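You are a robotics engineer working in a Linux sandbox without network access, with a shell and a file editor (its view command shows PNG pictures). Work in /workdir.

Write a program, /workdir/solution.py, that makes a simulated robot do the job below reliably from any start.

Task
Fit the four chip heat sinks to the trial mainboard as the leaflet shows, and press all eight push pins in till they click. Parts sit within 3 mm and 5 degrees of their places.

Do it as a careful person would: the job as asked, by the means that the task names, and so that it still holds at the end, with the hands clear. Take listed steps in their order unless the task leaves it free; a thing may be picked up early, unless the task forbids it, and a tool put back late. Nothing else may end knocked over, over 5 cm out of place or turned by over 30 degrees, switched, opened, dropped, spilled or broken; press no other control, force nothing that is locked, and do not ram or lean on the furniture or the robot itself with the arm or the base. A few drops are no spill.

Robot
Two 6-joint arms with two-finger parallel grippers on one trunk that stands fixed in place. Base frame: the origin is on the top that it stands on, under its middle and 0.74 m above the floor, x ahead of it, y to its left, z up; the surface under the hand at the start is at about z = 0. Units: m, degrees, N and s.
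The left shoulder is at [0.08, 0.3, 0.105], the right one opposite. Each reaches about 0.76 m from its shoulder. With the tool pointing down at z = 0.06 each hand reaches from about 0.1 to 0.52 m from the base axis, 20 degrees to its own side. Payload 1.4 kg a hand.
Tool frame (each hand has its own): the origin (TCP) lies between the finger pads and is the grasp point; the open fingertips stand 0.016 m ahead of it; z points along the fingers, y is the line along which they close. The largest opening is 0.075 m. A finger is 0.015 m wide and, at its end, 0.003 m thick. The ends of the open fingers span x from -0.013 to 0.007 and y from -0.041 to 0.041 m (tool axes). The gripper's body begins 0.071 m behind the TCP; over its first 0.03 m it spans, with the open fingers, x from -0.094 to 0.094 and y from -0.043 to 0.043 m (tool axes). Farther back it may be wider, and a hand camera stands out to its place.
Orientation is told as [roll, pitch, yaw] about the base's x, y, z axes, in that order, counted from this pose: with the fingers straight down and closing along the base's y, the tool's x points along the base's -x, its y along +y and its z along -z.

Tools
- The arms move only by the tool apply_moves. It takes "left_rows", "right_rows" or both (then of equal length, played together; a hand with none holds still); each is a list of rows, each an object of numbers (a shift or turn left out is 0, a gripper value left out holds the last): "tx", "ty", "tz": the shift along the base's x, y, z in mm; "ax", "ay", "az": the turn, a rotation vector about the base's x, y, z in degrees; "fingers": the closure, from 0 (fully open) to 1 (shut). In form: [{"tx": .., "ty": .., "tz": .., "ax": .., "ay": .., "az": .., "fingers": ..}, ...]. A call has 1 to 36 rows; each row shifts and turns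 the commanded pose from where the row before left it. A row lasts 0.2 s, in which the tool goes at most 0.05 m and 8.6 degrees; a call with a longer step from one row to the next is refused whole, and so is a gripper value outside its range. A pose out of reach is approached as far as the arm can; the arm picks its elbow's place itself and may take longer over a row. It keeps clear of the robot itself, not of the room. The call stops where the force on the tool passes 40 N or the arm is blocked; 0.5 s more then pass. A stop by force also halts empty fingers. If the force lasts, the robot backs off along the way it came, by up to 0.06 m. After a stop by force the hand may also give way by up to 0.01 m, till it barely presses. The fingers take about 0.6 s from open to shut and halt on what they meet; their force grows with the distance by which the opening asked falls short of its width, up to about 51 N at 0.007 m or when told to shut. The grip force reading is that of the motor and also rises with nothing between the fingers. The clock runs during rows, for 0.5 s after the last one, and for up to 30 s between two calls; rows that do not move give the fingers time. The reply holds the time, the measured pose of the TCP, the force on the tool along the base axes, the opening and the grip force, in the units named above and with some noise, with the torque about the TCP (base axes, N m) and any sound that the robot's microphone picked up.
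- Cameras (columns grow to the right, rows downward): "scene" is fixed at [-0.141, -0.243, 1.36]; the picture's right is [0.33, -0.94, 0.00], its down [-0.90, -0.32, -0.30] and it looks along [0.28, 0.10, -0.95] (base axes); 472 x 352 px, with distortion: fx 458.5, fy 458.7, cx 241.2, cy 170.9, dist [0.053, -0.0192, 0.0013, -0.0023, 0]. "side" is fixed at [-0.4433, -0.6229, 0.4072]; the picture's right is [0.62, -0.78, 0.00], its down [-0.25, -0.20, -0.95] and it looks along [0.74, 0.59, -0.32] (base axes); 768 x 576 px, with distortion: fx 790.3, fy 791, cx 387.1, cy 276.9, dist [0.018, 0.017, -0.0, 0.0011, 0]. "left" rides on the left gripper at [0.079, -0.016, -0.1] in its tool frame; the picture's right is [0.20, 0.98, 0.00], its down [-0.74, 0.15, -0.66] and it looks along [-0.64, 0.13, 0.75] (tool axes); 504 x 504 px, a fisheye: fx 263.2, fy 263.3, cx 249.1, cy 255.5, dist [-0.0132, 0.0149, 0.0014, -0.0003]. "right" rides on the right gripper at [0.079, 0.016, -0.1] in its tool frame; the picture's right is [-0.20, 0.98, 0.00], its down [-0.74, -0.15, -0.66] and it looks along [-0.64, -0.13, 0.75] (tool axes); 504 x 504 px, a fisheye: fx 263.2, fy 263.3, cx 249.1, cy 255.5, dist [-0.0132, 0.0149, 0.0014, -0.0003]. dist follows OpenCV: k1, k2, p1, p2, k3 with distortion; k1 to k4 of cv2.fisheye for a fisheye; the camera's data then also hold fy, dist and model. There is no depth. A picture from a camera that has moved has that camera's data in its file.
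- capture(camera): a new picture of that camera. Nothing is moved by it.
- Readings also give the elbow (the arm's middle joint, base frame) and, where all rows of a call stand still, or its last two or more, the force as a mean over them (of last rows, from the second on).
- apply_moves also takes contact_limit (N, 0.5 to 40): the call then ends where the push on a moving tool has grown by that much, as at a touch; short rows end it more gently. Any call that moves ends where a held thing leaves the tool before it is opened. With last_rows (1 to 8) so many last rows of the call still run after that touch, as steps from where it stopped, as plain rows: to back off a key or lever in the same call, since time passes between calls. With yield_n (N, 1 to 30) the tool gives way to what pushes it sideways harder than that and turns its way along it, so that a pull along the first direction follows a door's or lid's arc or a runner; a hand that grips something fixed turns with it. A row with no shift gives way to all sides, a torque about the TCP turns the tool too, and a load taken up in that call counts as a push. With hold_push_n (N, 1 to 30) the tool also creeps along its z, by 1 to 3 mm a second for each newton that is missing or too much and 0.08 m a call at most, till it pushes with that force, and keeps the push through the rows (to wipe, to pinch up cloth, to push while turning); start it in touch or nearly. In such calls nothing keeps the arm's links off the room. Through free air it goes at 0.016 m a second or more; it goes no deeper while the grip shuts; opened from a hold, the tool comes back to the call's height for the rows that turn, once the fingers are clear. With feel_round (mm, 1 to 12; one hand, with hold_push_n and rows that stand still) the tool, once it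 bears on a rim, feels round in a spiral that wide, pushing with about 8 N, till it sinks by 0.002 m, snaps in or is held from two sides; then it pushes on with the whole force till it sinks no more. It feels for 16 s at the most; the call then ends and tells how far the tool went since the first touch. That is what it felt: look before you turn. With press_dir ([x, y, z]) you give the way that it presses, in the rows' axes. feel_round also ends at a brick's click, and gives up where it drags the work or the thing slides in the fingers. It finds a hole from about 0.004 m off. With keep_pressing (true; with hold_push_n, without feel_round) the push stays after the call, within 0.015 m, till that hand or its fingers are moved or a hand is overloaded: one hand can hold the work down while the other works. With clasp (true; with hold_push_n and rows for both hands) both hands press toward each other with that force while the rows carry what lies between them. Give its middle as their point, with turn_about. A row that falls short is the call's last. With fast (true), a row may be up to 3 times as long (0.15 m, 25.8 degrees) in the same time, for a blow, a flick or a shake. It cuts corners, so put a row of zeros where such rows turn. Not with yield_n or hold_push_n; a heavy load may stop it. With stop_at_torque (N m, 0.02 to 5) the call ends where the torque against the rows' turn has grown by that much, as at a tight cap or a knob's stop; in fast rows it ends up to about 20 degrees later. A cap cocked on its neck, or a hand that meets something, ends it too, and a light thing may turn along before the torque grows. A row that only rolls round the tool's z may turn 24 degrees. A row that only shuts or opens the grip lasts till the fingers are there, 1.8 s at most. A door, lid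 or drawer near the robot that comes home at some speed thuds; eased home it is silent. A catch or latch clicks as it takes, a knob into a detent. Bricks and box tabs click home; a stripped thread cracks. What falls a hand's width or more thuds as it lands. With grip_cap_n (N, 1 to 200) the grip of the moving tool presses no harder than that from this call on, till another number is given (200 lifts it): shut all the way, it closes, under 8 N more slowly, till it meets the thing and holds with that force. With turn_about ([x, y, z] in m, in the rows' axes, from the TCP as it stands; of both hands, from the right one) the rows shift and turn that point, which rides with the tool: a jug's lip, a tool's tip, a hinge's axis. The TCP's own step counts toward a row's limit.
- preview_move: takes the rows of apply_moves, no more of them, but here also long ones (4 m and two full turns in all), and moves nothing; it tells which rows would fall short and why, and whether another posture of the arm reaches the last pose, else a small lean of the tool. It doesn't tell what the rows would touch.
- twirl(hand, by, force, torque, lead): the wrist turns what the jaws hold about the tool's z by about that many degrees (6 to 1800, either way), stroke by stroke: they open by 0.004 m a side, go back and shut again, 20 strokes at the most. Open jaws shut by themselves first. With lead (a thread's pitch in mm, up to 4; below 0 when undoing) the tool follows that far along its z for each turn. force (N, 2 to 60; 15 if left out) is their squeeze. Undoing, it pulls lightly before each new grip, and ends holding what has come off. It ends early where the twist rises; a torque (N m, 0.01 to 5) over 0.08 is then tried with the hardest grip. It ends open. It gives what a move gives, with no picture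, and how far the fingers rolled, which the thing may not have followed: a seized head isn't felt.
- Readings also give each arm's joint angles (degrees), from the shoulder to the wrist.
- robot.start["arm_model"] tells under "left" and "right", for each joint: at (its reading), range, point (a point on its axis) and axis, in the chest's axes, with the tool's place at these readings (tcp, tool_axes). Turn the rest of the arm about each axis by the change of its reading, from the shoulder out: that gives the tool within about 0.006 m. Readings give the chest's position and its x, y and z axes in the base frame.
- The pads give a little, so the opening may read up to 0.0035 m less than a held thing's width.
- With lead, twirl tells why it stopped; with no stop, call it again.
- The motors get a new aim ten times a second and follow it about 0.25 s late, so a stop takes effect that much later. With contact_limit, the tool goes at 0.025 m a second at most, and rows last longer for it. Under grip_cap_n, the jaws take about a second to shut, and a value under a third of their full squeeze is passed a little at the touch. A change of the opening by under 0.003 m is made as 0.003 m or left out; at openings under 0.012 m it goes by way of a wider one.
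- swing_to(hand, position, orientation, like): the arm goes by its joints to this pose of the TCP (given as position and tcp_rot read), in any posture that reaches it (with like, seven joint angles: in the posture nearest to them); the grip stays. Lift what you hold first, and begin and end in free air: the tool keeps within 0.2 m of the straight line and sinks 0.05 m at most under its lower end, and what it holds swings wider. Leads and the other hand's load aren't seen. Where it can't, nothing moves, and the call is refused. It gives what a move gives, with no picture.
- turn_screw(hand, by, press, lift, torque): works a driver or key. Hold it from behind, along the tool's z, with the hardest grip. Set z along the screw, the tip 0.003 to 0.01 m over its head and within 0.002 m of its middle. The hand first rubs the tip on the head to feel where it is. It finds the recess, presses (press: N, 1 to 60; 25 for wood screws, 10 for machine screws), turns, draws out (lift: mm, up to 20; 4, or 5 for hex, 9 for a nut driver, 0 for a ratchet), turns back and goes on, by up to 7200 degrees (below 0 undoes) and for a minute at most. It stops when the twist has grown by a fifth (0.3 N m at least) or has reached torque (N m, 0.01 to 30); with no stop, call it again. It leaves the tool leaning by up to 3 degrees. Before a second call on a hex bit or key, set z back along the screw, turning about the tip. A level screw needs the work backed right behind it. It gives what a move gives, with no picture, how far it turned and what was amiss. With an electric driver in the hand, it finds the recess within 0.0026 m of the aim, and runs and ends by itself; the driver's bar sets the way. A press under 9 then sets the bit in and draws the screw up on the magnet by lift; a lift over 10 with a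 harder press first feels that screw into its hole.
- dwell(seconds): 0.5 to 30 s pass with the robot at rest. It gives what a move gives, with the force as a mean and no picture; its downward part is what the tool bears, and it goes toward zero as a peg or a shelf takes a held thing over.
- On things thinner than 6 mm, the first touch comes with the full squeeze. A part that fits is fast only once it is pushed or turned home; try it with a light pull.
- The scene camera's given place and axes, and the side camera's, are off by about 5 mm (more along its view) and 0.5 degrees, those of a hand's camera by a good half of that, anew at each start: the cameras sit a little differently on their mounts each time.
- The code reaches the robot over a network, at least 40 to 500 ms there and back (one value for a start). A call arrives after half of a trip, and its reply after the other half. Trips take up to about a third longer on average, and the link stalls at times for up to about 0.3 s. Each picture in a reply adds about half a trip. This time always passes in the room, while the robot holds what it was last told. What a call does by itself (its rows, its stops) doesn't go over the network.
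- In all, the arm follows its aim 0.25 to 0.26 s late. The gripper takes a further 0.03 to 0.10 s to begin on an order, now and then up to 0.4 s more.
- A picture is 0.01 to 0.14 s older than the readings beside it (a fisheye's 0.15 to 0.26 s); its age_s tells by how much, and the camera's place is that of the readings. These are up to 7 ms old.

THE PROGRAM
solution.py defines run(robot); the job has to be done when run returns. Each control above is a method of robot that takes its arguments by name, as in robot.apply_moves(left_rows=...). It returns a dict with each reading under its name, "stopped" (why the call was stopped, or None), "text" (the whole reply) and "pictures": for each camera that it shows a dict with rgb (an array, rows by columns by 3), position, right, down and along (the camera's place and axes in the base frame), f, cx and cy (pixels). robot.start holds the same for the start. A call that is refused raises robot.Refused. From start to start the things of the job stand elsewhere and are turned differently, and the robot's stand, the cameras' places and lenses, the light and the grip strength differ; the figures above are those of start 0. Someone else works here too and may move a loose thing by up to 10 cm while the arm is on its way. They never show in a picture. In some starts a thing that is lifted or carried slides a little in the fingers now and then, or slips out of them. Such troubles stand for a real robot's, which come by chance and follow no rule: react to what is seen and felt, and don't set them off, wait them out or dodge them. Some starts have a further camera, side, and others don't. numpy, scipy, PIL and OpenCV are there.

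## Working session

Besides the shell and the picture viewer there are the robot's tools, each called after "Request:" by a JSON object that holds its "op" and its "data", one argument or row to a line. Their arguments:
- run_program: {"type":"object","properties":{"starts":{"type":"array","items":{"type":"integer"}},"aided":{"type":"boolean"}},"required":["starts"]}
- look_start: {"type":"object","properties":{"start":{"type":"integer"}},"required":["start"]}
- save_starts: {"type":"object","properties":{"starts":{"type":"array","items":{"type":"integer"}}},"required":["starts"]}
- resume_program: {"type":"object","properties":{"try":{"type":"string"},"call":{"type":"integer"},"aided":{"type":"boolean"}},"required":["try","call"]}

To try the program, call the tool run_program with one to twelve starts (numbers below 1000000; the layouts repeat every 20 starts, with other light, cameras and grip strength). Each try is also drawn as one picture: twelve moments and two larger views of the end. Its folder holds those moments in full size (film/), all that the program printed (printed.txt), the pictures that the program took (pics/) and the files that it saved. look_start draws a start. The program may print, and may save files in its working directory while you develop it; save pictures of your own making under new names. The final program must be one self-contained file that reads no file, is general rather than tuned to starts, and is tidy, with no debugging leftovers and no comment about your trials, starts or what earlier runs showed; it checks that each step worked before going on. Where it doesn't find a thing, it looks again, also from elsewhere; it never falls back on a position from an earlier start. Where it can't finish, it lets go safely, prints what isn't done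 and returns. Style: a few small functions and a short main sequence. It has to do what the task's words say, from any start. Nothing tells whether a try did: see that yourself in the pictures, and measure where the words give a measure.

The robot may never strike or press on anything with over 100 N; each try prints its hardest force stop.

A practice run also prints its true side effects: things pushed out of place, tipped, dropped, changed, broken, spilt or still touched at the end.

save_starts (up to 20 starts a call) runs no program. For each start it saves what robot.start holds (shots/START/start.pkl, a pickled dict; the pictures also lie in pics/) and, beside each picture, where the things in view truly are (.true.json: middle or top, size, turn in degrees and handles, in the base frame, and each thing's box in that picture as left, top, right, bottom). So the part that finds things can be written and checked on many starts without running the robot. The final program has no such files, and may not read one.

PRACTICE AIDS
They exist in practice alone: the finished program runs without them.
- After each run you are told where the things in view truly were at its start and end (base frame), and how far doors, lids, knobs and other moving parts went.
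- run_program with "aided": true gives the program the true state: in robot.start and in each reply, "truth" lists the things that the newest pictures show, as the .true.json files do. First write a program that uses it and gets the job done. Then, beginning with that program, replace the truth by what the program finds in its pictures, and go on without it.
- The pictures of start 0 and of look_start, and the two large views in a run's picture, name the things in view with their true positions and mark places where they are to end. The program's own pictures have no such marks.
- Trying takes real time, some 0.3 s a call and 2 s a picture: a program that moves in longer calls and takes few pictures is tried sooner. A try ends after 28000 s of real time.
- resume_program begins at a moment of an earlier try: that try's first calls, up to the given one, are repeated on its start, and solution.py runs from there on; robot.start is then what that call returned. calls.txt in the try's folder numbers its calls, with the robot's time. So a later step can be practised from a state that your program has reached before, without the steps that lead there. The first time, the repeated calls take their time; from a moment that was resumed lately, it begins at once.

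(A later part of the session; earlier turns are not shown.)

```bash
cd /workdir && cat src/e_bench.py src/f_calibrate.py
```

```text
# ---------------------------------------------------------------- the bench

CELL, CORNER, CELLS = MM, np.array([-0.1, -0.8]), (880, 1600)
GROUND = np.c_[CORNER + CELL * grid(*map(np.arange, CELLS)), np.zeros(np.prod(CELLS))].reshape(CELLS + (3,))
WIDTHS = np.array([1, 2, 4, 10]) * MM
SHELF = np.array([0.5, 0.41])  # x and z of its lower front edge, at their least
PLATE, POLE = np.array([0.078, 0.204, 0.005]), 0.05  # under each arm; the radius of the pole between the arms
LOW = 0.03  # the height that is allowed for small things of unknown shape
RANDOM = np.random.default_rng(0)
PARKED = np.array([-75, 0, 88, 75, 90, 0]) * DEG


def cell(points):
    return np.clip(np.rint((points[..., :2] - CORNER) / CELL).astype(int), 0, np.array(CELLS) - 1)


def at(chart, points):
    return chart[tuple(np.moveaxis(cell(points), -1, 0))]


def disc(radius):
    return cv2.getStructuringElement(cv2.MORPH_ELLIPSE, (2 * round(radius / CELL) + 1,) * 2)


def depth_in(mask):
    return cv2.distanceTransform(mask.astype(np.uint8), cv2.DIST_L2, 5) * CELL


def grown(mask, radius):
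    return depth_in(~mask) <= radius


def opened(mask, radius):
    return grown(depth_in(mask) > radius, radius)


def blurred(chart, cells):
    return cv2.GaussianBlur(chart.astype(np.float32), (0, 0), cells)


def paint(bodies):
    """The chart of the heights of convex bodies."""
    chart = np.zeros(CELLS, np.float32)
    for body in sorted(bodies, key=lambda body: body[:, 2].max()):
        cv2.fillConvexPoly(chart, cv2.convexHull(cell(body)[:, ::-1].astype(np.int32)), float(body[:, 2].max()))
    return chart


def from_above(view, height):
    """The colour of every cell at some height, and its distance from the camera (9 where it is hidden)."""
    coarse = np.s_[2::5, 2::5]
    points = GROUND[coarse] + np.broadcast_to(height, CELLS)[coarse][..., None] * Z
    uv, distance = (cv2.resize(chart.astype(np.float32), CELLS[::-1])
                    for chart in (view.project(points), norm(points - view.place[:3, 3])))
    return view.sample(uv) + 1, np.where(view.sample(uv, view.open), distance, 9)


def is_green(rgb):
    r, g, b = np.moveaxis(rgb, -1, 0)
    return (g > 1.25 * r) & (g > 1.12 * b)


def is_brown(rgb):
    r, g, b = np.moveaxis(rgb, -1, 0)
    return (r > 1.1 * g) & (g > 1.15 * b)


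class Bench:
    """The robot's arms and what it knows of the table."""

    def __init__(self, robot):
        self.robot = robot
        self.arms = [Arm(robot, hand) for hand in ("left", "right")]
        self.board, self.last_place = None, None
        self.things, self.sightings, self.failed = [], [], []
        self.bare, self.brown, self.rack = (np.zeros(CELLS, kind) for kind in (bool, int, np.float32))
        self.relief = np.clip(2.7 * (GROUND[..., 0] - 0.45), 0.095, 0.3)

    def overview(self):
        view = View(self.robot.capture(camera="scene")["pictures"]["scene"], [])
        self.note_ground(view, 8 * MM)
        return view

    def note_ground(self, view, doubt=2 * MM):
        rgb, distance = from_above(view, 0)
        self.bare |= depth_in(is_mat(rgb) & (distance < 2 * view.place[2, 3])) > doubt
        rgb, distance = from_above(view, 0.09)
        self.brown += np.where(is_brown(rgb), 1, -1) * (distance < 2)

    def draw_relief(self):
        """Heights of what stands about: low things, cartons, and the leaflet that leans back from its foot."""
        fixed = paint(carry(self.board, board_parts())) + self.rack
        self.bare |= grown(paint(self.bodies()) > 0, 0.007)
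        labels = ndimage.label(self.bare | grown(fixed > 0, 0.012))[0]
        taken = opened(labels != np.bincount(labels[self.bare]).argmax(), 0.004)
        large = ndimage.binary_dilation(opened(taken, 0.05), iterations=32, mask=taken)
        depth = np.arange(CELLS[0])[:, None]
        behind = depth - np.maximum.accumulate(depth * ~(large & (GROUND[..., 0] > self.board[0, 3])))
        self.relief = np.clip(2.8 * CELL * behind, LOW, 0.3) * taken + fixed
        cartons = grown(opened(self.brown > 0, 0.04), 0.045)
        self.relief[large & (cartons | (GROUND[..., 0] < self.board[0, 3] + 0.04))] = 0.095
        for arm in self.arms:
            self.relief[paint([box(arm.pivots[0], 1.15 * PLATE)]) > 0] = 0
        self.relief = np.maximum(self.relief, paint([box(arm.pivots[0] * [1, 1, 0], PLATE) for arm in self.arms]))

    def missing(self):
        kinds = [thing.kind for thing in self.things]
        return [kind for kind in ["pin", *SINKS] if kinds.count(kind) < (8 if kind == "pin" else 1)]

    def loose(self, kind):
        return [thing for thing in self.things if thing.kind == kind and not thing.fitted]

    def bodies(self, but=None):
        return [part for thing in self.things if thing is not but for part in carry(thing.place, thing.parts)]

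    def heights(self, arm, but=None, widths=WIDTHS, other_q=PARKED):
        """Charts of how high the arm has to stay, one for each width of room at its sides."""
        chart = np.maximum(paint(self.bodies(but)), self.relief, dtype=np.float32)
        tool, _, pivots = self.other(arm).chain(other_q)
        links = cell(np.vstack([pivots, carry(tool, [-0.094 * X, 0.09 * X])]))[:, ::-1].astype(np.int32)
        cv2.polylines(chart, [links], False, 0.5, round(0.13 / CELL))
        cv2.circle(chart, cell(0 * X)[::-1].tolist(), round(POLE / CELL), 1.0, -1)
        return {width: cv2.dilate(chart, disc(width)) for width in widths}

    def other(self, arm):
        return self.arms[arm is self.arms[0]]

    def route(self, arm, goal):
        """A way through free air to the joint angles, bent till it has room enough."""
        charts = {width: np.maximum(chart, 0.026) for width, chart in self.heights(arm, None, WIDTHS[-1:], self.other(arm).q).items()}
        body = arm.laden()
        ends = np.array([arm.q, goal])
        end_rooms, end_places = headroom(arm, ends, body, charts)[0], arm.chain(ends)[0][:, :3, 3]
        for attempt in range(300):
            if attempt % 60 == 0:
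                ways = np.linspace(arm.q, goal, 5) + bends(8) * np.linspace(0, attempt / 60, 8)[:, None, None]
            routes = np.concatenate([np.linspace(ways[:, k], ways[:, k + 1], 12, axis=1) for k in range(4)], 1)
            gone = norm(arm.chain(routes)[0][..., None, :3, 3] - end_places)
            lack = np.minimum(0.025, (end_rooms + 0.15 * gone).min(-1)) - headroom(arm, routes, body, charts)[0]
            best = (np.maximum(0, lack).mean(1) + MM * norm(np.diff(ways, axis=1)).sum(1)).argmin()
            stops = ways[best]
            if lack[best].max() < (4 + 3 * (attempt // 60)) * MM:
                break
            ways = np.vstack([stops[None], stops + bends(8)])
        else:
            raise Trouble(f"the {arm.hand} arm finds no free way")
        route = np.vstack([np.linspace(a, b, int(norm(b - a) / (7 * DEG)) + 2)[1:] for a, b in zip(stops, stops[1:])])
        return np.vstack([route[:-1], 0.3 * route[-2] + 0.7 * goal, goal])

    def travel(self, arm, goal):
        for _ in range(3):
            if arm.follow(self.route(arm, goal)):
                return arm.anchor()
            LOG("cut short")
            if arm.reply["stopped"]:
                break
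        raise Trouble(f"the {arm.hand} arm was stopped on its way")

    def park(self, arm, turned=1.0):
        goal = PARKED * [turned, 1, 1, 1, 1, 1]
        if np.abs(arm.q - goal).max() > 3 * DEG:
            self.travel(arm, goal)

    def postures(self, arm):
        """Many free postures with the hand low over the table."""
        low, high = np.radians([[-120, -25, 25, 10, 55, -110], [120, 65, 125, 84, 125, 110]])
        q = RANDOM.uniform(low, high, (20000, 6))
        tool = arm.chain(q)[0]
        q = q[(tool[:, 2, 3] > 0.06) & (tool[:, 2, 3] < 0.2) & (tool[:, 2, 2] < -0.7) & (tool[:, 0, 3] > 0.05)]
        return q[headroom(arm, q, arm.laden(), self.heights(arm, None, WIDTHS[-1:]))[0] > 0.025]

    def free_room(self):
        """A chart of how far the table is bare round each cell."""
        return depth_in(self.bare & (np.maximum(self.relief, paint(self.bodies())) == 0))

    def hidden(self, points, cameras):
        """Whether the rack stands between points on the table and the cameras."""
        rays = cameras[..., :3, 3] - points
        return at(self.rack, points + rays * 0.015 / rays[..., 2:]) > points[..., 2] + 0.01

    def viewpoints(self, arm, points):
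        """Free postures, and for each the camera's distance from those of the points that it sees well."""
        q = self.postures(arm)
        cameras = arm.chain(q)[0] @ arm.mount
        rays = carry(inv(cameras), points)
        seen = (unit(rays) @ [0, -0.42, 0.91] > 0.82) & (unit(rays)[..., 1] < -0.12)
        steep = unit(cameras[:, None, :3, 3] - points)[..., 2] > 0.6
        return q, np.where(seen & steep & ~self.hidden(points, cameras[:, None]), norm(rays), 9.0)


def distance_to(points, a, b):
    """How near the points come to the line from a to b."""
    points, line = points - a[..., None, :], (b - a)[..., None, :]
    along = np.clip((points * line).sum(-1) / (line * line).sum(-1), 0, 1)
    return norm(points - along[..., None] * line).min(-1)


def own_room(arm, points, pivots):
    """How near the points come to the middle of the arm's foot or of its upper arm."""
    foot = arm.pivots[0] * [1, 1, 0.5]
    return np.minimum(distance_to(points, foot - 0.07 * Y, foot + 0.07 * Y), distance_to(points, pivots[..., 1, :], pivots[..., 2, :]))


def headroom(arm, q, body, charts):
    """For each of the charts, how far the points of the body, carried by the tool, stay above everything."""
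    tool, _, pivots = arm.chain(np.nan_to_num(q))
    points = np.concatenate([carry(tool, body), pivots[..., 4:5, :] + grid(*[[-0.03, 0.03]] * 3)], -2)
    cells, spare = tuple(np.moveaxis(cell(points), -1, 0)), np.r_[np.maximum(0, 0.3 * (TIP - body[:, 2])), np.ones(8)]
    rooms = [(points[..., 2] - chart[cells] - np.minimum(spare, width)).min(-1) for width, chart in charts.items()]
    rooms = np.minimum(rooms, (own_room(arm, points[..., :-8:2, :], pivots) - 0.008) / 2)
    limits = np.minimum((SHELF - pivots[..., 3:5, ::2]).max(-1).min(-1) - 0.05, arm.margin(q) - DEG)
    return np.where(limits > 0, rooms, np.minimum(rooms, 0) + limits - 0.03)


def bends(count):
    """Random changes to the three inner stops of a way."""
    where = RANDOM.uniform(-0.5, 1, (count, 5, 1)).clip(0) * np.array([0, 1, 1, 1, 0])[:, None]
    return where * RANDOM.uniform(0.2, 1, (count, 1, 1)) * np.radians(RANDOM.normal([0, -8, 0, 0, 0, 0], [12, 20, 25, 20, 12, 15], (count, 1, 6)))


def in_turn(start, postures):
    """The postures, each followed by the nearest one left."""
    postures = list(postures)
    while postures:
        start = postures.pop(np.argmin([np.abs(q - start).max() for q in postures]))
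        yield start


# ---------------------------------------------------------------- calibration

ERROR_SPREAD = np.r_[np.radians([0.5, 0.7, 1, 3, 3, 3, 1e-3, 0.02, 0.05, 0.07, 0.15, 1e-3]),
                     [2.5 * MM] * 3, [0.3 * DEG] * 3, [6 * MM, 6 * MM, 4 * MM], [0.4 * DEG, 0.8 * DEG, 1e-4]]


def oblongs(mask, size):
    """The poses of those patches in a chart that are about so wide and long."""
    labels, count = ndimage.label(mask)
    for label in range(1, count + 1):
        middle, sides, angle = cv2.minAreaRect(np.argwhere(labels == label).astype(np.float32))
        if np.abs(np.sort(sides) * CELL - size).max() < 0.025:
            yield flat(*(CORNER + CELL * np.array(middle)), (angle + 90 * (sides[0] > sides[1])) * DEG)


def find_board(view):
    """The board's rough pose: a green oblong on the mat, with the yellow connector on its near side."""
    rgb, distance = from_above(view, BOARD_TOP)
    around = rectangle(0 * Z, CARRIER_SIZE + 0.03, Z, 20)[:, :3]
    connector = grid(np.arange(-85, -69), np.arange(25, 75), [0]) * MM
    for place in oblongs(~opened(~is_green(rgb) | (distance > 2), 6 * MM), BOARD_SIZE):
        if is_mat(at(rgb, carry(place, around)), 1.17).mean() > 0.4:
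            return max(place, place @ spin(np.pi * Z), key=lambda m: (at(rgb, carry(m, connector)) @ [1, 0, -1]).mean())
    raise Trouble("the board is not in sight")


def sighting(view, seen, covariance, noise):
    return view, seen, inv(np.linalg.cholesky(4 * covariance + np.diag(np.repeat(noise, 3) ** 2)))


def adjust(bench, mounts):
    """Finds the arms' errors and the board's pose that best explain all sightings of board and fingers."""
    def misses(x):
        bench.board, rows = flat(*x[48:]), [(x[48:50] - bench.rough_board[:2, 3]) / (5 * MM)]
        for arm, errors in zip(bench.arms, x[:48].reshape(2, -1)):
            arm.errors = errors
            rows.append(errors / ERROR_SPREAD)
            pairs = [(inv(arm.mount), s) for s in mounts if s[0].arm is arm]
            pairs += [(inv(camera_of(s[0])) @ bench.board, s) for s in bench.sightings if s[0].arm is arm]
            rows += [weight @ between(np.eye(4), expected @ inv(seen)) for expected, (_, seen, weight) in pairs]
        return np.concatenate(rows)

    x = np.r_[bench.arms[0].errors, bench.arms[1].errors, bench.board[:2, 3], between(np.eye(4), bench.board)[5]]
    for _ in range(3):
        r, j = linearise(misses, x)
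        weighted = j.T / (1 + (r / 3) ** 2)
        x = x - np.linalg.solve(weighted @ j + np.eye(len(x)), weighted @ r)
    return misses(x)


def camera_of(view):
    arm = view.arm
    return arm.chain(view.motors - view.slack + arm.bend(view.motors))[0] @ arm.mount


def board_views(bench, arm, count):
    """Looks at the board from postures that differ as much as they can."""
    corners = carry(bench.board, grid([-0.06, 0, 0.06], [-0.09, 0, 0.09], [CHIP_TOP]))
    q, distance = bench.viewpoints(arm, corners)
    q = q[np.argsort(-(distance ** -1.0).sum(1))[:10 * count]]
    chosen = [q[0]]
    while len(chosen) < count:
        chosen.append(q[norm((q[:, None] - chosen) * [2, 2, 2, 1, 1, 0.7]).min(1).argmax()])
    views = []
    for k, posture in enumerate(in_turn(arm.q, chosen)):
        arm.grip((0.075, 0.015)[k % 2])
        bench.travel(arm, posture)
        views.append(arm.look())
    bench.park(arm)
    return views


def calibrate(bench):
    """Learns from views of the fingers and the board where the hands and the board truly are."""
    mounts, views, bench.sightings = [], [], []
    for arm in bench.arms:
        own = board_views(bench, arm, 10)
        for view in own:
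            view.place = arm.mount
        seen, share, covariance = fit_camera(own, finger_edges, np.eye(4), (2.5 * MM, 0.3 * DEG), (14, 8, 4, 2, 2))
        LOG("fingers", share)
        mounts.append(sighting(own[0], seen, covariance, (0.15 * MM, 0.05 * DEG)))
        adjust(bench, mounts)
        for view in own:
            hide_fingers(view)
        for view in own + own:
            if not any(view is s[0] for s in bench.sightings):
                view.place = camera_of(view)
                seen, share, covariance = fit_camera([view], board_edges, bench.board, (10 * MM, 3 * DEG), (30, 20, 10, 5, 3, 2))
                if share > 0.5:
                    bench.sightings.append(sighting(view, seen, covariance, (0.3 * MM, 0.07 * DEG)))
                    r = adjust(bench, mounts)
        if sum(s[0].arm is arm for s in bench.sightings) < 5:
            raise Trouble(f"the {arm.hand} camera does not see the board well")
        LOG("rms", r.std(), len(bench.sightings))
        views += own
    for view in views:
        view.place = camera_of(view)
    return views


def survey(bench, arm, wanted):
    """Looks at as much of the wanted ground as the arm can see from near by."""
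    q, distance = bench.viewpoints(arm, wanted)
    worth, chosen = np.clip(0.25 / distance, 0.6, 1) ** 2 * (distance < 0.36), []
    best = np.zeros(len(wanted))
    while True:
        gain = np.maximum(worth - best, 0).sum(1)
        if gain.max() < (3 if chosen else 0.1):
            break
        chosen.append(q[gain.argmax()])
        best = np.maximum(best, worth[gain.argmax()])
    views = []
    arm.grip(0.015)
    for posture in in_turn(arm.q, chosen):
        bench.travel(arm, posture)
        views.append(hide_fingers(arm.look()))
    bench.park(arm)
    return views
```

```bash
cd /workdir && cat src/g_find.py
```

```text
# ---------------------------------------------------------------- finding the parts

def likeness(kind, rgb, shown):
    """How much each cell looks like the middle of a sink of that kind, or like a pin's head."""
    r, g, b = np.moveaxis(rgb, -1, 0)
    if kind == "pin":
        white = np.log(np.minimum(r, b) + 20)
        return (blurred(white, 1.25) - blurred(white, 3.5)) * (depth_in(shown) > 4 * CELL)
    light = np.median(b[shown])
    mask = shown & {"black": np.maximum(r, b) < 0.4 * light, "gold": r > 1.6 * b, "blue": b > 1.65 * g,
                    "silver": (np.ptp([r, g, b], axis=0) < 0.2 * b) & (b > 0.3 * light)}[kind]
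    return blurred(mask, 6) - blurred(mask, 18)


def spots(bench, views, kinds):
    """For each kind, the places on the table or board that are worth a closer look, the best first."""
    floor = blurred(paint(carry(bench.board, board_parts()[:2])) + bench.rack, 3)
    sums, weights, half = dict.fromkeys(kinds, 0), 1e-9, np.s_[::2, ::2]
    for view in views:
        rgb, distance = (chart[half] for chart in from_above(view, floor + 6 * MM))
        weight = np.maximum(0, 0.42 - distance) ** 3
        sums = {kind: sums[kind] + weight * likeness(kind, rgb, distance < 1) for kind in kinds}
        weights = weights + weight
    ground, found = GROUND[half] + floor[half][..., None] * Z, {}
    for kind in kinds:
        chart = (sums[kind] / weights * (bench.relief[half] < 0.094)).astype(np.float32)
        peaks = (chart > 0.06) & (chart == cv2.dilate(chart, np.ones((7, 7))))
        found[kind] = ground[peaks][np.argsort(-chart[peaks])]
    return found


def nearest(views, point, count=4):
    views = [view for view in views if view.shows(view.project(point + grid(*[[-0.012, 0.012]] * 2, [0]))).all()]
    return sorted(views, key=lambda view: norm(view.place[:3, 3] - point))[:count]


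def contrast(thing, views, places):
    """How well the part's marks stand out in the views, for each of the places."""
    scores = []
    for group in thing.marks():
        steps = []
        for view in views:
            on, off = (view.project(carry(places, points)) for points in group)
            a, b = view.sample(on), view.sample(off)
            steps.append(np.tanh(3 * (a - b) @ TINTS[thing.kind] / ((a + b).mean(-1) / 2 + 20)) * (view.shows(on) & view.shows(off)))
        scores.append(np.maximum(np.mean(steps, (0, 2)), 0))
    return np.sqrt(scores[0] * scores[1])


def refine(thing, views, spread, reaches=(4, 3, 2, 2)):
    """Fits the part to the views, starting from its place; gives the share of its edges that were found."""
    start = thing.place
    x, share, _ = fit(views, thing.edges, lambda x: nudged(start, x), spread, reaches)
    thing.place = nudged(start, x)
    return share


def search(thing, views, places, play):
    """Puts the part at the best of the places, after trying more of them round the better ones."""
    for size in (0.5, 0.2):
        best = places[np.argsort(-contrast(thing, views, places))[:20]]
        places = np.vstack([best, nudged(best.repeat(30, 0), RANDOM.normal(0, size * play, (30 * len(best), 6)))])
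    scores = contrast(thing, views, places)
    thing.place = places[scores.argmax()]
    return scores.max()


def examine(kind, views, spot):
    """The best fit of a part of that kind near the spot; its merit tells how sure that is."""
    thing, views = Pin() if kind == "pin" else Sink(kind), nearest(views, spot)
    thing.merit = 0
    if views and search(thing, views, thing.guesses(spot), thing.play) > 0.8 * thing.sure:
        refine(thing, views, thing.play)
        place, merits = thing.place, []
        for view in views[:3]:
            merits.append(refine(thing, [view], thing.play / 4, (3, 2)) * contrast(thing, [view], thing.place[None])[0])
            thing.place = place
        thing.merit = np.mean(sorted(merits)[-2:])
    return thing


def on_board(bench, thing):
    return (np.abs(carry(inv(bench.board) @ thing.place, all_over(thing.parts))[:, :2]) < CARRIER_SIZE / 2).all(1).any()


def find_rack(bench, views):
    """Pins may lie close against their rack, so its walls have to be known exactly."""
    for place in oblongs(opened(np.isclose(bench.relief, LOW), 0.016), [0.07, 0.148]):
        rack, near = Rack(place), nearest(views, place[:3, 3], 6)
        share = len(near) and refine(rack, near, np.r_[8 * MM, 8 * MM, 0.3 * MM, 0.1 * DEG, 0.1 * DEG, 5 * DEG], (14, 9, 5, 3, 2))
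        LOG("rack", share, rack.place[:2, 3] / MM)
        if share > 0.35:
            bench.rack = paint(carry(rack.rest(rack.place), rack.parts))
            bench.draw_relief()


def find_things(bench, views):
    """Adds what the views show of the parts that are still missing."""
    for kind, places in spots(bench, views, bench.missing()).items():
        found = [examine(kind, [view for view in views if not bench.hidden(spot, view.place)], spot)
                 for spot in places[:90 if kind == "pin" else 25]]
        for thing in sorted((thing for thing in found if thing.merit > thing.sure), key=lambda thing: -thing.merit):
            support = at(bench.relief, carry(thing.place, all_over(thing.parts))).max() + thing.lies
            doubt = max(0, thing.place[2, 3] - support - 3 * MM) / 0.03 + 0.2 * thing.sure * on_board(bench, thing)
            apart = all(norm((thing.place - other.place)[:2, 3]) > 7 * MM for other in bench.things)
            if thing.merit - doubt > thing.sure and apart and kind in bench.missing():
                LOG("found", kind, thing.merit, thing.place[:3, 3] / MM, thing.place[:3, 2])
                thing.place[2, 3] = min(thing.place[2, 3], support + 1.5 * MM)
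                bench.things.append(thing)
    bench.draw_relief()


def look_for_parts(bench, near=None, views=()):
    """Searches the whole table, or the ground near a point, for the parts that are missing."""
    by_rack = GROUND[grown(bench.rack > 0.01, 5 * MM) & ~grown(bench.rack > 0.01, 4 * MM)][::10]
    ground = np.vstack([grid(np.arange(0.04, 0.6, 0.03), np.arange(-0.66, 0.67, 0.03), [0]), by_rack])
    ground = ground[(at(bench.relief, ground) < 0.09) & (near is None or norm((ground - near)[:, :2]) < 0.14)]
    views = list(views)
    for arm in bench.arms:
        wanted = ground[(ground[:, 1] * arm.side > -0.02) & (norm((ground - arm.pivots[0])[:, :2]) > 0.09)]
        views += survey(bench, arm, wanted) if len(wanted) else []
    for view in views:
        bench.note_ground(view)
    bench.draw_relief()
    if not bench.rack.any():
        find_rack(bench, views)
    if views:
        find_things(bench, views)


def look_round(bench):
    """Finds the board, learns the arms' errors from it, and finds the parts."""
    for turned in (0.3, 1):
        for arm in bench.arms:
            bench.park(arm, turned)
        view = bench.overview()
    bench.board = bench.rough_board = find_board(view)
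    bench.draw_relief()
    views = calibrate(bench)
    for view in views:
        bench.note_ground(view)
    bench.draw_relief()
    look_for_parts(bench, None, views)


def find_again(bench):
    """Looks for what has been moved or dropped: first where it was last known, then everywhere."""
    for near in ([] if bench.last_place is None else [bench.last_place]) + [None]:
        if bench.missing():
            LOG("search", bench.missing(), near)
            look_for_parts(bench, near)
```

```bash
cd /workdir && cat src/h_handle.py
```

```text
# ---------------------------------------------------------------- planning grasps

NO, POOR, FAIR, GOOD = -99.0, -3.0, 2.0, 2.7  # marks for the room and reach that a move has
Way = namedtuple("Way", "mark thing arm grasp gap above")


def approach(arm, poses, body, charts, lift):
    """Postures at least that far above the tool poses, and marks for the room on the way straight down."""
    q, marks = arm.solve(poses), np.full(len(poses), NO)
    can = arm.margin(q) > DEG
    if can.any():
        room, margin = headroom(arm, q[can], body, charts), arm.margin(q[can])
        cramp = np.maximum(0, 0.055 - own_room(arm, carry(poses[can], body), arm.chain(q[can])[2]))
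        strain = 3 * np.maximum(0, 50 * DEG - q[can, 2]) + 40 * cramp
        lifts = np.maximum(np.clip(0.016 - room[-1], 0.03, 0.12), np.broadcast_to(lift, len(poses))[can])
        q[can] = arm.solve(shift(np.outer(lifts, Z)) @ poses[can], q[can])
        free = (room[0] > -5 * MM) & (headroom(arm, q[can], body, charts)[-1] > 0.01)
        marks[can] = np.where(free, [1, 1, 0.7, 0.4] @ np.clip(1.5 + room / MM, 0, 1) + np.minimum(0, room[0] / MM + 1.5)
                              + 6 * np.minimum(margin, arm.margin(q[can])).clip(0, 0.1) - strain, NO)
    return q, marks


def lift_for(thing, places, charts):
    """How far the part has to rise from each place to be clear of all round it."""
    points = carry(places, all_over(thing.parts))
    return (at(charts[WIDTHS[-1]], points) - points[..., 2]).max(-1) + 0.014


def alike(poses, pose, distance, angle):
    return norm(between(poses, pose) / np.repeat([distance, angle], 3)) < 1


def best_of(bench, ways):
    """The best of the ways that the robot allows; one that it barely allows is marked down."""
    best, barred = Way(NO, *[None] * 5), []
    for way in sorted(ways, key=lambda way: -way.mark):
        arm, goal = way.arm, way.thing.rest(way.thing.place) @ way.grasp
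        if way.mark < max(POOR, best.mark):
            break
        if any(other is arm and alike(pose, goal, 3 * MM, 5 * DEG) for other, pose in barred):
            continue
        bench.park(bench.other(arm))
        if abs(arm.gap - way.gap) > 6 * MM:
            arm.grip(way.gap)
        if arm.may_reach(way.above, goal, 5.5 * MM):
            return way
        if best.mark < POOR and arm.may_reach(way.above, goal, 1.5 * MM):
            best = way._replace(mark=max(POOR, way.mark - 1.5))
        barred.append((arm, goal))
        LOG("  barred", way.mark)
    return best


class Planner:
    """Weighs ways to take one part."""

    def __init__(self, bench, thing):
        self.thing, self.failed, self.charts = thing, bench.failed, {arm: bench.heights(arm, thing) for arm in bench.arms}

    def holds(self, arm, place):
        """For each of the part's grasps at that place, the posture above it and a mark."""
        grasps, gaps, marks = self.thing.grasps()
        above, charts = np.zeros((len(grasps), 6)), self.charts[arm]
        for gap in np.unique(gaps) if norm(place[:3, 3] - arm.pivots[0]) < 0.7 else []:
            same = gaps == gap
            above[same], room = approach(arm, place @ grasps[same], arm.body(gap), charts, lift_for(self.thing, place, charts))
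            marks[same] += room - NO
        marks += NO
        for failed in self.failed:
            marks -= 0.3 * np.maximum(0, marks - POOR) * alike(place @ grasps, failed, 20 * MM, 25 * DEG)
        return above, marks

    def ways(self, onward=None, place=None):
        """The ways to take the part; onward marks, for each arm and grasp, how the job can go on from it."""
        ways, (grasps, gaps, _) = [], self.thing.grasps()
        for arm in self.charts:
            above, first = self.holds(arm, self.thing.rest(self.thing.place if place is None else place))
            second = onward[arm] if onward else first
            marks = 0.9 * np.minimum(first, second) + 0.1 * np.maximum(first, second)
            ways += [Way(marks[k], self.thing, arm, grasps[k], gaps[k], above[k]) for k in np.flatnonzero(marks > 3 * POOR)]
        return ways


def places_for(bench, arm, thing, places, gap):
    """For each of the places of a held part, the posture above it and a mark."""
    charts = bench.heights(arm)
    return approach(arm, places @ inv(thing.held), arm.body(gap), charts, lift_for(thing, places, charts))


def free_spots(bench, thing):
    """Places on the bare table with room for the part, those that both arms reach easily first."""
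    room = bench.free_room()
    spots = grid(np.arange(0.1, 0.45, 0.035), np.arange(-0.42, 0.43, 0.035), [0])
    spots = spots[at(room, spots) > norm(np.vstack(thing.parts)[:, :2]).max() + 0.025 * (1 + (thing.kind == "pin")) - 0.012]
    near, far = np.sort([norm(spots - arm.pivots[0]) for arm in bench.arms], 0)
    return spots[np.argsort(np.maximum(far, 0.38) - 0.3 * at(room, spots).clip(0, 0.08) + (near < 0.22) - 2 * norm(spots).clip(0, 0.19))]


# ---------------------------------------------------------------- handling

RELEASE = 9 * MM
NUDGES = np.c_[[0, 1.3, -1.3, 0, 0, 2.4, -2.4], [0, 0, 0, 1.2, -1.2, 0, 0], [0] * 7] * MM  # round a hole that was missed


def spot_again(thing, view):
    """Fits a part near where it is thought to be, and tells whether it is there."""
    expected, play, fits = thing.place, thing.play * [1, 1, 0.2, 0.3, 0.3, 1], []
    search(thing, [view], nudged(expected, RANDOM.normal(0, play * [1, 1, 1, 1, 1, 0.5], (1500, 6))), play)
    for thing.place in (thing.place, expected):
        share = refine(thing, [view], thing.play * [1, 1, 0.3, 0.2, 0.2, 1], (5, 3, 2, 2))
        fits.append((share, contrast(thing, [view], thing.place[None])[0], thing.place))
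    share, score, thing.place = max(fits, key=lambda found: found[0] * (0.3 + found[1]))
    LOG("  spot", share, score, between(expected, thing.place) / np.repeat([MM, DEG], 3))
    return share > 0.45 and share * score > 0.4 * thing.sure


def board_in(bench, view):
    """The correction of the board's pose for the arm in the posture in which it took the view."""
    load = view.arm.load
    for part in bench.bodies() + (list(carry(view.arm.tool @ load.held, load.parts)) if load else []):
        view.hide(part)
    seen, share, _ = fit_camera([view], board_edges, bench.board, (3 * MM, 0.5 * DEG), (10, 5, 3, 2))
    LOG("  board", share, between(bench.board, view.place @ seen) / np.repeat([MM, DEG], 3))
    return view.place @ seen @ inv(bench.board) if share > 0.3 else np.eye(4)


def come_down(arm, goal, clear):
    """Lines the tool up that far above the pose, and lowers it gently; tells how far it stays above."""
    over = shift(clear * Z) @ goal
    arm.glide(over)
    ok = arm.settle(over)
    arm.glide(shift(-1.3 * MM * Z) @ goal, 3 * MM, contact_limit=25)
    LOG("  down", ok)
    LOG("  down", arm.off(goal) / MM, arm.reply[arm.hand + "_force"])
    return arm.off(goal)[2]


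def aim_at(bench, arm, place, clear):
    """Holds the part that far over a place on the board and looks; gives the tool's pose for that place."""
    goal = place @ inv(arm.load.held)
    arm.glide(shift(clear * Z) @ goal)
    return board_in(bench, hide_fingers(arm.look())) @ goal


def measure(arm, edges, guesses, spread, doubt):
    """Finds how the part sits in the fingers, from several guesses; doubt holds against far changes."""
    view, tool, before, fits = hide_fingers(arm.look()), arm.tool, arm.load.held, []
    for guess in guesses:
        x, share, _ = fit([view], edges, lambda x: tool @ nudged(guess, x), spread, (7, 5, 3, 2, 2))
        change = norm(between(before, nudged(guess, x)) / spread)
        fits.append((share - doubt * min(change, 4), share, nudged(guess, x)))
    _, share, held = max(fits, key=lambda found: found[0])
    LOG("  in hand", share, between(before, held) / np.repeat([MM, DEG], 3))
    if share < 0.45:
        raise Trouble(f"the {arm.load.kind} part is not seen well in the fingers")
    arm.load.held = held


def go_up(arm, above):
    """Lifts the tool straight up to the height of that posture."""
    arm.rise(arm.chain(above)[0][2, 3])


def check_hold(arm):
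    if not arm.holds():
        raise Trouble(f"the {arm.hand} hand does not hold the {arm.load.kind} part")


def carry_to(bench, arm, posture):
    bench.travel(arm, posture)
    check_hold(arm)


def look_at(bench, arm, thing, above):
    """Ends in the posture above the part, and tells whether the part is there; looks over the rack if need be."""
    tool, point = arm.chain(above)[0], thing.place[:3, 3]
    aside = arm.solve(shift((point - (tool @ arm.mount)[:3, 3]) * [0.9, 0.9, 0] + 0.01 * Z) @ tool, above)
    hidden = bench.hidden(point, tool @ arm.mount) and headroom(arm, aside, arm.laden(), bench.heights(arm))[-1] > 0.01
    bench.travel(arm, aside if hidden else above)
    view = hide_fingers(arm.look())
    if hidden:
        bench.travel(arm, above)
    return spot_again(thing, view)


def pick(bench, way):
    _, thing, arm, grasp, gap, above = way
    LOG("pick", thing.kind, arm.hand, np.abs(thing.grasps()[0] - grasp).sum((1, 2)).argmin(), way.mark, thing.place[:3, 3] / MM)
    bench.park(bench.other(arm))
    arm.grip(gap)
    there = look_at(bench, arm, thing, above)
    bench.things.remove(thing)
    bench.last_place = thing.place[:3, 3]
    if not there:
        raise Trouble(f"the {thing.kind} part is no longer where it was")
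    place = thing.rest(thing.place)
    bench.failed.append(place @ grasp)
    if thing.kind == "pin" and inv(grasp)[0, 3] > 2 * MM:  # the fingers come down beside a wall and slide up to it
        arm.glide(shift(8 * MM * Z) @ place @ grasp)
        grasp = grasp @ shift((inv(grasp)[0, 3] - 1.5 * MM) * X)
    if come_down(arm, place @ grasp, 8 * MM) > 3.5 * MM:
        raise Trouble(f"the fingers do not get down round the {thing.kind} part")
    arm.grip(0)
    arm.load, thing.held = thing, inv(arm.tool) @ place
    thing.held[1, 3] = inv(grasp)[1, 3]
    go_up(arm, above)
    LOG("  held", arm.gap, thing.held[:3, 3] / MM)
    check_hold(arm)
    bench.failed.pop()


def let_go(bench, arm, above, opening=RELEASE):
    arm.follow([arm.q], rest=1)
    thing, arm.load = arm.load, None
    thing.place = arm.tool @ thing.held
    bench.things.append(thing)
    arm.grip(arm.gap + opening)
    go_up(arm, above)


def set_down(bench, arm, onward=None):
    """Lays the held part on the table, at a free place from which it can be taken well."""
    thing = arm.load
    planner, spots = Planner(bench, thing), free_spots(bench, thing)[:60]
    sunk = min(0, carry(thing.lying() @ inv(thing.held), arm.body(arm.gap + RELEASE))[:, 2].min())
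    places = (shift(spots - sunk * Z)[:, None] @ spin(np.outer(np.arange(0, 360, 30) * DEG, Z))).reshape(-1, 4, 4) @ thing.lying()
    above, marks = places_for(bench, arm, thing, places, arm.gap + RELEASE)
    order = np.argsort(np.arange(len(places)) // 12 * 0.1 + RANDOM.random(len(places)) - marks.clip(max=GOOD))[:20]
    best, hope = (NO / 2, -1), min(GOOD, max(m.max() for m in onward.values())) if onward else GOOD
    for k in order[marks[order] > NO / 2]:
        best = max(best, (min(marks[k], max([way.mark for way in planner.ways(onward, places[k])] + [-10 - 10 * abs(places[k, 1, 3])])), k))
        if best[0] >= hope:
            break
    k = best[1]
    if k < 0:
        raise Trouble(f"there is no place to lay the {thing.kind} part down")
    LOG("set down", best[0], places[k, :3, 3] / MM)
    carry_to(bench, arm, above[k])
    if come_down(arm, places[k] @ inv(thing.held), 6 * MM) > 6 * MM:
        bench.relief[grown(paint(carry(places[k], thing.parts)) > 0, 0.01)] = LOW
        raise Trouble(f"something is in the way of the {thing.kind} part")
    let_go(bench, arm, above[k])


def fetch(bench, things, onward):
    """Takes up one of the parts in a grasp that suits the next step, laying it elsewhere first if need be."""
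    hope = min(FAIR, max(marks.max() for marks in onward.values()))
    for relays in range(3):
        planners = [Planner(bench, thing) for thing in things]
        way = best_of(bench, [way for planner in planners for way in planner.ways(onward)])
        if way.mark > hope - 0.4 or relays == 2:
            break
        relay = best_of(bench, [way for planner in planners for way in planner.ways()])
        if relay.mark < max(POOR, way.mark + 0.4):
            break
        pick(bench, relay)
        set_down(bench, relay.arm, onward)
    if way.mark < POOR:
        bench.things, bench.last_place = [thing for thing in bench.things if thing not in things], things[0].place[:3, 3]
        raise Trouble(f"the {things[0].kind} part cannot be taken where it lies")
    pick(bench, way)
    return way.arm


# ---------------------------------------------------------------- sinks

def measure_sink(arm):
    guesses = nudged(arm.load.held, grid([-3 * MM, 0, 3 * MM], [0], [-3 * MM, 0, 3 * MM], [0], [-7 * DEG, 0, 7 * DEG], [0]))
    measure(arm, arm.load.edges, guesses, np.r_[1.5 * MM, 0.3 * MM, 1.2 * MM, 0.5 * DEG, 1.2 * DEG, 0.5 * DEG], 0.025)


def check_seat(bench, arm, sink, seat):
    """Looks whether the sink lies flat between its guides."""
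    view = hide_fingers(arm.look())
    shown, sink.place = view.open.copy(), seat
    correction = board_in(bench, view)
    view.open, sink.place = shown, correction @ seat
    share = refine(sink, [view], np.r_[[2 * MM] * 3, 0.3 * DEG, 0.3 * DEG, 3 * DEG], (5, 4, 3, 2, 2))
    sink.place = inv(correction) @ sink.place
    miss = between(seat, sink.place)
    LOG("  seated", share, miss / np.repeat([MM, DEG], 3))
    if share > 0.48 and norm(miss[:3]) < 2.1 * MM and norm(miss[3:]) < 3 * DEG:
        sink.place, sink.fitted = seat, True


def seat_sink(bench, arm, seats):
    """Lowers the held sink between its guides."""
    sink = arm.load
    above, marks = places_for(bench, arm, sink, seats, arm.gap + RELEASE)
    seat, above = seats[marks.argmax()], above[marks.argmax()]
    LOG("seat", marks)
    if marks.max() < POOR:
        raise Trouble(f"the {arm.hand} arm cannot reach the {sink.kind} sink's seat")
    carry_to(bench, arm, above)
    for nudge in NUDGES[[0, 0, 1, 2, 3, 4]]:
        measure_sink(arm)
        point = sink.held[:3, 3]
        goal = shift(nudge) @ aim_at(bench, arm, seat, 11 * MM)
        ok = arm.settle(shift(8 * MM * Z) @ goal, point)
        LOG("  lined", ok, arm.off(goal, point) / MM)
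        arm.settle(goal, point, tries=1)
        arm.press(goal, point, 6)
        height = arm.off(goal, point)[2]
        LOG("  lowered", arm.off(goal, point) / MM, arm.reply[arm.hand + "_force"])
        if height < 1.5 * MM:
            let_go(bench, arm, above)
            return check_seat(bench, arm, sink, seat)
        go_up(arm, above)
        check_hold(arm)
    raise Trouble(f"the {sink.kind} sink does not go down between its guides")


def fit_sink(bench, kind):
    """Brings a sink onto its chip, unless it is there already."""
    for _ in range(4):
        for sink in bench.loose(kind):
            seats, planner = bench.board @ sink.seat @ spin(np.outer([0, np.pi], Z)), Planner(bench, sink)
            onward = {arm: np.max([planner.holds(arm, seat)[1] for seat in seats], 0) for arm in bench.arms}
            seat_sink(bench, fetch(bench, [sink], onward), seats)
    if kind in bench.missing() or bench.loose(kind):
        raise Trouble(f"the {kind} sink is not on its chip")
```

```bash
cd /workdir && cat src/i_pins.py src/j_main.py
```

```text
# ---------------------------------------------------------------- pins

STATION = np.radians([68, -16, 132, 20, 95, -93])  # where a hand shows its pin to the other one
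SLANT = 30 * DEG  # between pin and fingers, for the hand to have room beside a sink
SUNK = 11.5 * MM  # how far a fitted pin's point lies under the top of the ear
BARB = 5 * MM  # how far above its place a pin stands until it clicks
DRIFT = np.array([-0.5, 0, -2.5]) * MM  # how far the head creeps in the fingers as the pin swings


def slant(pin):
    """The angle between the held pin and the fingers, toward the camera's side."""
    return np.arctan2(pin.held[0, 2], pin.held[2, 2])


def peg(arm, angle, back=0.0):
    """Where the corner of the other hand's finger stands across the pin's way, at that angle round the pin's head."""
    point = arm.load.held[:3, 3] + 0.02 * np.array([np.sin(angle), 0, np.cos(angle)]) + arm.side * (back - 7 * MM) * Y
    return arm.tool @ frame(point, [-X, -arm.side * Z, -arm.side * Y])


def swing_pin(bench, arm, goal=SLANT):
    """Holds the pin lightly by its head while the other hand pushes it round; both hands give way as it does."""
    helper, pin = bench.other(arm), arm.load
    start, corner, yielded = slant(pin), shift([FINGER_FACE, arm.side * 0.03, TIP]), np.zeros(3)
    pin.held = shift(pin.held[:3, 3] + DRIFT * (start - goal)) @ spin(goal * Y)
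    carry_to(bench, arm, STATION)
    helper.grip(0.06)
    bench.travel(helper, helper.solve(peg(arm, start + 35 * DEG, 0.08) @ inv(corner)))
    helper.glide(peg(arm, start + 35 * DEG) @ inv(corner))
    arm.grip(0, 2)
    for angle in np.r_[np.linspace(start, goal, 6), [goal] * 4]:
        helper.follow([helper.solve(shift(yielded) @ peg(arm, angle) @ inv(corner), helper.q)], contact_limit=30)
        arm.read(helper.reply)
        x, _, z = (inv(arm.tool @ pin.held) @ helper.tool @ corner)[:3, 3]
        if x < 1.5 * MM:
            break
        yielded += 0.5 * (peg(arm, angle) - helper.tool @ corner)[:3, 3]
    LOG("  swing", start / DEG, x / MM, z / MM, yielded / MM)
    helper.glide(peg(arm, goal + 35 * DEG) @ inv(corner))
    arm.grip(0)
    helper.glide(peg(arm, goal + 35 * DEG, 0.08) @ inv(corner))
    bench.park(helper)


def over_bare_table(bench, arm):
    """Postures in which the camera sees the held part against the bare table, the best first."""
    q = bench.postures(arm)
    tools = arm.chain(q)[0]
    eyes = (tools @ arm.mount)[:, None, :3, 3]
    rays = carry(tools @ arm.load.held, all_over(arm.load.parts)) - eyes
    room = at(bench.free_room(), eyes - rays * eyes[..., 2:] / np.minimum(rays[..., 2:], -MM)).min(1)
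    return q[np.argsort(0.003 * norm(q - arm.q) - room.clip(0, 0.025))]


def measure_pin(bench, arm):
    pin = arm.load
    carry_to(bench, arm, over_bare_table(bench, arm)[0])
    guesses = shift(pin.held[:3, 3]) @ spin(np.outer(np.radians([-15, 0, 15, 30, 50, 80]), Y))
    measure(arm, pin.held_edges, guesses, np.r_[1.5 * MM, 0.2 * MM, 1.5 * MM, 0.5 * DEG, 15 * DEG, 0.5 * DEG], 0.02)
    LOG("  pin", 0, slant(pin) / DEG, pin.held[:3, 3] / MM)


def open_holes(bench):
    """The poses of the pins that are still to be fitted, those beside the tallest sinks first."""
    sinks = sorted((thing for thing in bench.things if thing.fitted and thing.kind != "pin"), key=lambda sink: -sink.body[2])
    holes = [sink.place @ shift(hole + (EAR[2] + POINT - SUNK) * Z) @ DOWN for sink in sinks for hole in sink.holes]
    return [hole for hole in holes if all(norm((hole - thing.place)[:3, 3]) > 5 * MM for thing in bench.things if thing.fitted)]


def way_in(bench, arm, pin, hole):
    """The mark, the pin's pose and the posture above it, for the best heading of the hand at a hole."""
    places = hole @ spin(np.outer(np.arange(0, 360, 7.5) * DEG, Z))
    above, marks = places_for(bench, arm, pin, places, 10.5 * MM)
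    k = (marks + 0.1 * (np.roll(marks, 1) + np.roll(marks, -1)).clip(0)).argmax()
    return marks[k], places[k], above[k]


def ways_onward(bench, hole):
    """For each arm and grasp of a lying pin, a mark for swinging it and bringing it to the hole."""
    pin = Pin()
    pin.held, held = shift([-MM, 0, 8.5 * MM]) @ spin(SLANT * Y), inv(pin.grasps()[0])
    swings = (np.abs(np.arctan2(held[:, 0, 2], held[:, 2, 2]) - 78 * DEG) < 25 * DEG) & (held[:, 2, 3] < 12 * MM) & (np.abs(held[:, 1, 2]) < 0.5)
    return {arm: np.where(swings, way_in(bench, arm, pin, hole)[0], NO) for arm in bench.arms}


def press_pin(arm, goal, point):
    """Feels for the hole, and presses the harder the deeper the pin is in; tells whether it found the hole."""
    clicks = arm.clicks
    ok = arm.settle(shift((SUNK + 2.5 * MM) * Z) @ goal, point)
    LOG("  lined", ok, arm.off(goal, point) / MM)
    arm.settle(shift((SUNK - 3 * MM) * Z) @ goal, point, tries=1)
    for force, highest in zip([2, 7, 11, 15, 19, 23], np.array([10, 7.5, 7, 7, 7, 7]) * MM):
        arm.press(shift(BARB * Z) @ goal, point, force)
        off = arm.off(goal, point)
        LOG("  press", off / MM, arm.reply[arm.hand + "_force"], arm.clicks - clicks, between(goal, arm.tool)[3:] / DEG)
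        if arm.clicks > clicks or norm(off[:2]) > (3 + 0.25 * force) * MM:
            break
        if off[2] > highest:
            return False
    return True


def insert_pin(bench, arm, holes):
    """Presses the held pin into the first of the holes that the hand has room for; tells whether it clicked."""
    pin = arm.load
    mark, place, above = max((way_in(bench, arm, pin, hole) for hole in holes), key=lambda way: min(way[0], 1.4))
    LOG("insert", mark, (inv(bench.board) @ place)[:2, 3] / MM, above / DEG)
    if mark < -0.5:
        raise Trouble("the hand has no room at a hole with the pin held like this")
    carry_to(bench, arm, above)
    point, clicks = carry(pin.held, [POINT * Z])[0], arm.clicks
    goal = aim_at(bench, arm, place, SUNK + 5 * MM)
    for nudge in NUDGES:
        found = press_pin(arm, shift(place[:3, :3] @ nudge) @ goal, point)
        if arm.clicks > clicks:
            let_go(bench, arm, above, 4.5 * MM)
            pin.place, pin.fitted = place, True
            return True
        arm.rise(goal[2, 3] + SUNK + 3 * MM)
        check_hold(arm)
        if found:
            break
    go_up(arm, above)
    return False


def fit_pin(bench):
    """Takes a lying pin, turns it along the fingers and presses it into a hole."""
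    holes = open_holes(bench)
    if not bench.loose("pin"):
        raise Trouble("no more pins are in sight")
    arm = fetch(bench, bench.loose("pin"), ways_onward(bench, holes[0]))
    for _ in range(4):
        if slant(arm.load) > SLANT + 12 * DEG:
            swing_pin(bench, arm)
        measure_pin(bench, arm)
        if slant(arm.load) < SLANT + 12 * DEG and insert_pin(bench, arm, holes):
            return
    raise Trouble("the pin does not go in")


# ---------------------------------------------------------------- the job

def clear_board(bench):
    """Lays the pins that lie on the board or its carrier onto the table."""
    while any(map(bench.loose, SINKS)):
        pins = [pin for pin in bench.loose("pin") if on_board(bench, pin)]
        way = best_of(bench, [way for pin in pins for way in Planner(bench, pin).ways()])
        if way.mark < POOR:
            return
        pick(bench, way)
        set_down(bench, way.arm, ways_onward(bench, bench.board @ shift(0.04 * Z) @ DOWN))


def do_job(bench):
    """Does whatever of the job is still open."""
    if bench.things:
        find_again(bench)
    else:
        look_round(bench)
        find_again(bench)
    clear_board(bench)
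    for kind in SINKS:
        fit_sink(bench, kind)
    while open_holes(bench):
        fit_pin(bench)


def stand_back(bench):
    """Lifts the hands, lays down what they hold and parks them."""
    for arm in bench.arms:
        if arm.load:
            bench.last_place = arm.tool[:3, 3]
        arm.rise(0.085)
    for arm in sorted(bench.arms, key=Arm.holds):
        if arm.holds():
            arm.grip(0)
            set_down(bench, arm)
            bench.last_place = bench.things.pop().place[:3, 3]
        arm.load = None
        bench.park(arm)


def attempt(step, bench):
    """Tells whether the step went through."""
    try:
        step(bench)
        return True
    except (Trouble, bench.robot.Refused) as trouble:
        print("Trouble:", trouble)
        LOG("TROUBLE", trouble)
        return False


def still_to_fit(bench):
    fitted = [thing.kind for thing in bench.things if thing.fitted]
    left = [f"the {kind} sink" for kind in SINKS if kind not in fitted]
    return ", ".join(left + [f"{8 - fitted.count('pin')} of the pins"] * (fitted.count("pin") < 8))


def run(robot):
    bench, states = Bench(robot), []
    while still_to_fit(bench) and states.count(still_to_fit(bench)) < 5:
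        attempt(do_job, bench)
        states.append(still_to_fit(bench))
        if not any(attempt(stand_back, bench) for _ in range(3)):
            break
    print(f"Not fitted: {still_to_fit(bench)}" if still_to_fit(bench) else "All four sinks are seated and all eight pins have clicked.")
```

```bash
cd /workdir && cat dev/sub.py dev/whole.py dev/sol_whole.py dev/cs.sh dev/cl.sh dev/t28.py; ls runs | tail -12; df -h . | tail -1
```

```text
def sub(f,*pairs):
    f='/workdir/src/'+f if '/' not in f else f
    s=open(f).read()
    for a,b in pairs:
        assert a in s,(f,a)
        s=s.replace(a,b)
    open(f,'w').write(s)
def span(f,a,b,new):
    f='/workdir/src/'+f if '/' not in f else f
    s=open(f).read(); i=s.index(a); j=s.index(b,i+1) if b else len(s)
    open(f,'w').write(s[:i]+new+s[j:])
import sys; sys.path+=['/workdir/dev','/workdir']
from exp import *
import gzip, copy, traceback
def save(b,n):
    c=copy.copy(b); c.robot=None; c.sightings=[]; c.arms=[copy.copy(a) for a in b.arms]
    for a in c.arms: a.robot=None
    pickle.dump(c,gzip.open(f'ck_{n}.gz','wb',1))
def restore(f):
    b=pickle.load(gzip.open(f,'rb')); b.__dict__.setdefault('failed',[]); b.__dict__.setdefault('rack',[]); b.rack=b.rack if np.shape(b.rack)==CELLS else paint(b.rack); b.__dict__.setdefault('brown',np.zeros(CELLS,int))
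    for a in b.arms: a.__dict__.setdefault('casts',[])
    return b
def go(robot,run=None,call=0):
    robot=Tap(robot); robot.n=call
    b=restore(f'/workdir/runs/{run}/ck_{call}.gz') if run else Bench(robot)
    b.robot=robot
    for a in b.arms: a.robot=robot; a.__dict__.setdefault('aim_known',True)
    record(b,robot)
    def once(r): lib.Bench=Bench; return b
    lib.Bench=once
    for name in ('clear_board','fit_sink','fit_pin','stand_back'):
        def wrap(f=getattr(lib,name),name=name):
            def g(*a):
                save(b,robot.n); LOG('==',name,*a[1:],'call',robot.n,'cpu',round(time.process_time())); return f(*a)
            return g
        setattr(lib,name,wrap())
    lib.print=lambda *a,**k: print(*a,**k) if 'file' in k else out.append(' '.join(map(str,a)))
    out=[]
    try: lib.run(robot)
    except Exception: LOG(traceback.format_exc()); out.append(traceback.format_exc()[-150:])
    print(len(out)-1,'troubles;',out[-1])
def cks(r): return sorted(glob.glob(f'/workdir/runs/{r}/ck_*.gz'),key=lambda s:int(s.split('_')[-1][:-3]))
def first_views(r):
    """The bench after the first look round, its overviews, and its hand views (calibration + first survey)."""
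    from t1 import pic
    b=restore(cks(r)[0]); vs=[]; arms={a.hand:a for a in b.arms}
    for v in views_of('/workdir/runs/'+r):
        by=v.r['by']; a=arms[v.r['hand']]
        if 'board_views' in by:
            e=a.errors; a.errors=0*e; q=v.r['q']-a.bend(v.r['q']); a.errors=e
            v.place=a.chain(q+a.bend(q))[0]@a.mount
        elif by[0]!='survey' or v.r['things']: break
        v.arm.mount=a.mount; vs.append(hide_fingers(v))
    return b,[View(pic(f),[]) for f in sorted(glob.glob(f'/workdir/runs/{r}/pics/*_scene.png'))[1:3]],vs
import sys; sys.path.insert(0,'/workdir/dev')
import whole
def run(robot): whole.go(robot)
#!/bin/bash
# very compact: only the lines that show something unusual
r=$1; shift
for s in "$@"; do echo "=== $s"; python /workdir/dev/cl.py ${r}_start$s | cut -c1-${W:-200} | awk 'NR==1 || /TROUBLE|search|cut short|Trace|Error|board!/ || / m-/ || / m0\./ || (/ins / && (!/\*$/ || gsub(/\|/,"|")>2)) || (/seat/ && (gsub(/\|/,"|")>1 || !/ok/)) {print}' | uniq | head -${N:-30}; echo "picks: $(grep -c '^pick' /workdir/runs/${r}_start$s/log.txt) sinks: $(grep -c '^seat' /workdir/runs/${r}_start$s/log.txt) inserts: $(grep -c '^insert' /workdir/runs/${r}_start$s/log.txt)"; done
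#!/bin/bash
# compact logs: cl.sh RUNNUMBER starts...
r=$1; shift
for s in "$@"; do echo "=== $s"; python /workdir/dev/cl.py ${r}_start$s | cut -c1-${W:-230} | awk '!/^\[(stand_back|clear_board|fit_pin)[^]]*\]$/ && NF' | uniq | head -${N:-45}; done
import sys; sys.path+=['/workdir/dev','/workdir']
from whole import *; from t1 import *
lib.LOG=lambda *a: None
for r in sys.argv[1:]:
    b,ov,vs=first_views(r); b.things=[]
    tr=[t for v in vs for t in (v.r['truth'] or []) if 'pin' in t['name']]; tr=np.unique(np.array([t['centre'] for t in tr]).round(3),axis=0)
    out=[]; pl=spots(b,vs,['pin'])['pin'][:90]
    for k,s in enumerate(pl):
        t=examine('pin',[v for v in vs if not b.hidden(s,v.place)],s)
        if t.merit>0.3:
            d=norm((tr-carry(t.place,[0.01*Z]))[:,:2]); out.append((round(float(t.merit),2),d.argmin() if d.min()<0.012 else -1,k,on_board(b,t)))
    out.sort(reverse=True); seen=set(); T=[]
    for m,i,k,ob in out:
        if i>=0 and i not in seen: seen.add(i); T.append(f"{m}{'b'*int(ob)}#{k}")
    print(r,len(vs),'true',*T[-4:],len(T),'false',*[f"{m}{'b'*int(ob)}" for m,i,k,ob in out if i<0][:5])
052_start46
053_start46
054_start43
055_start46
055_start47
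055_start48
055_start49
056_start48
057_start50
057_start51
057_start52
057_start53
/dev/vda        252G  4.8G   77G   6% /
```

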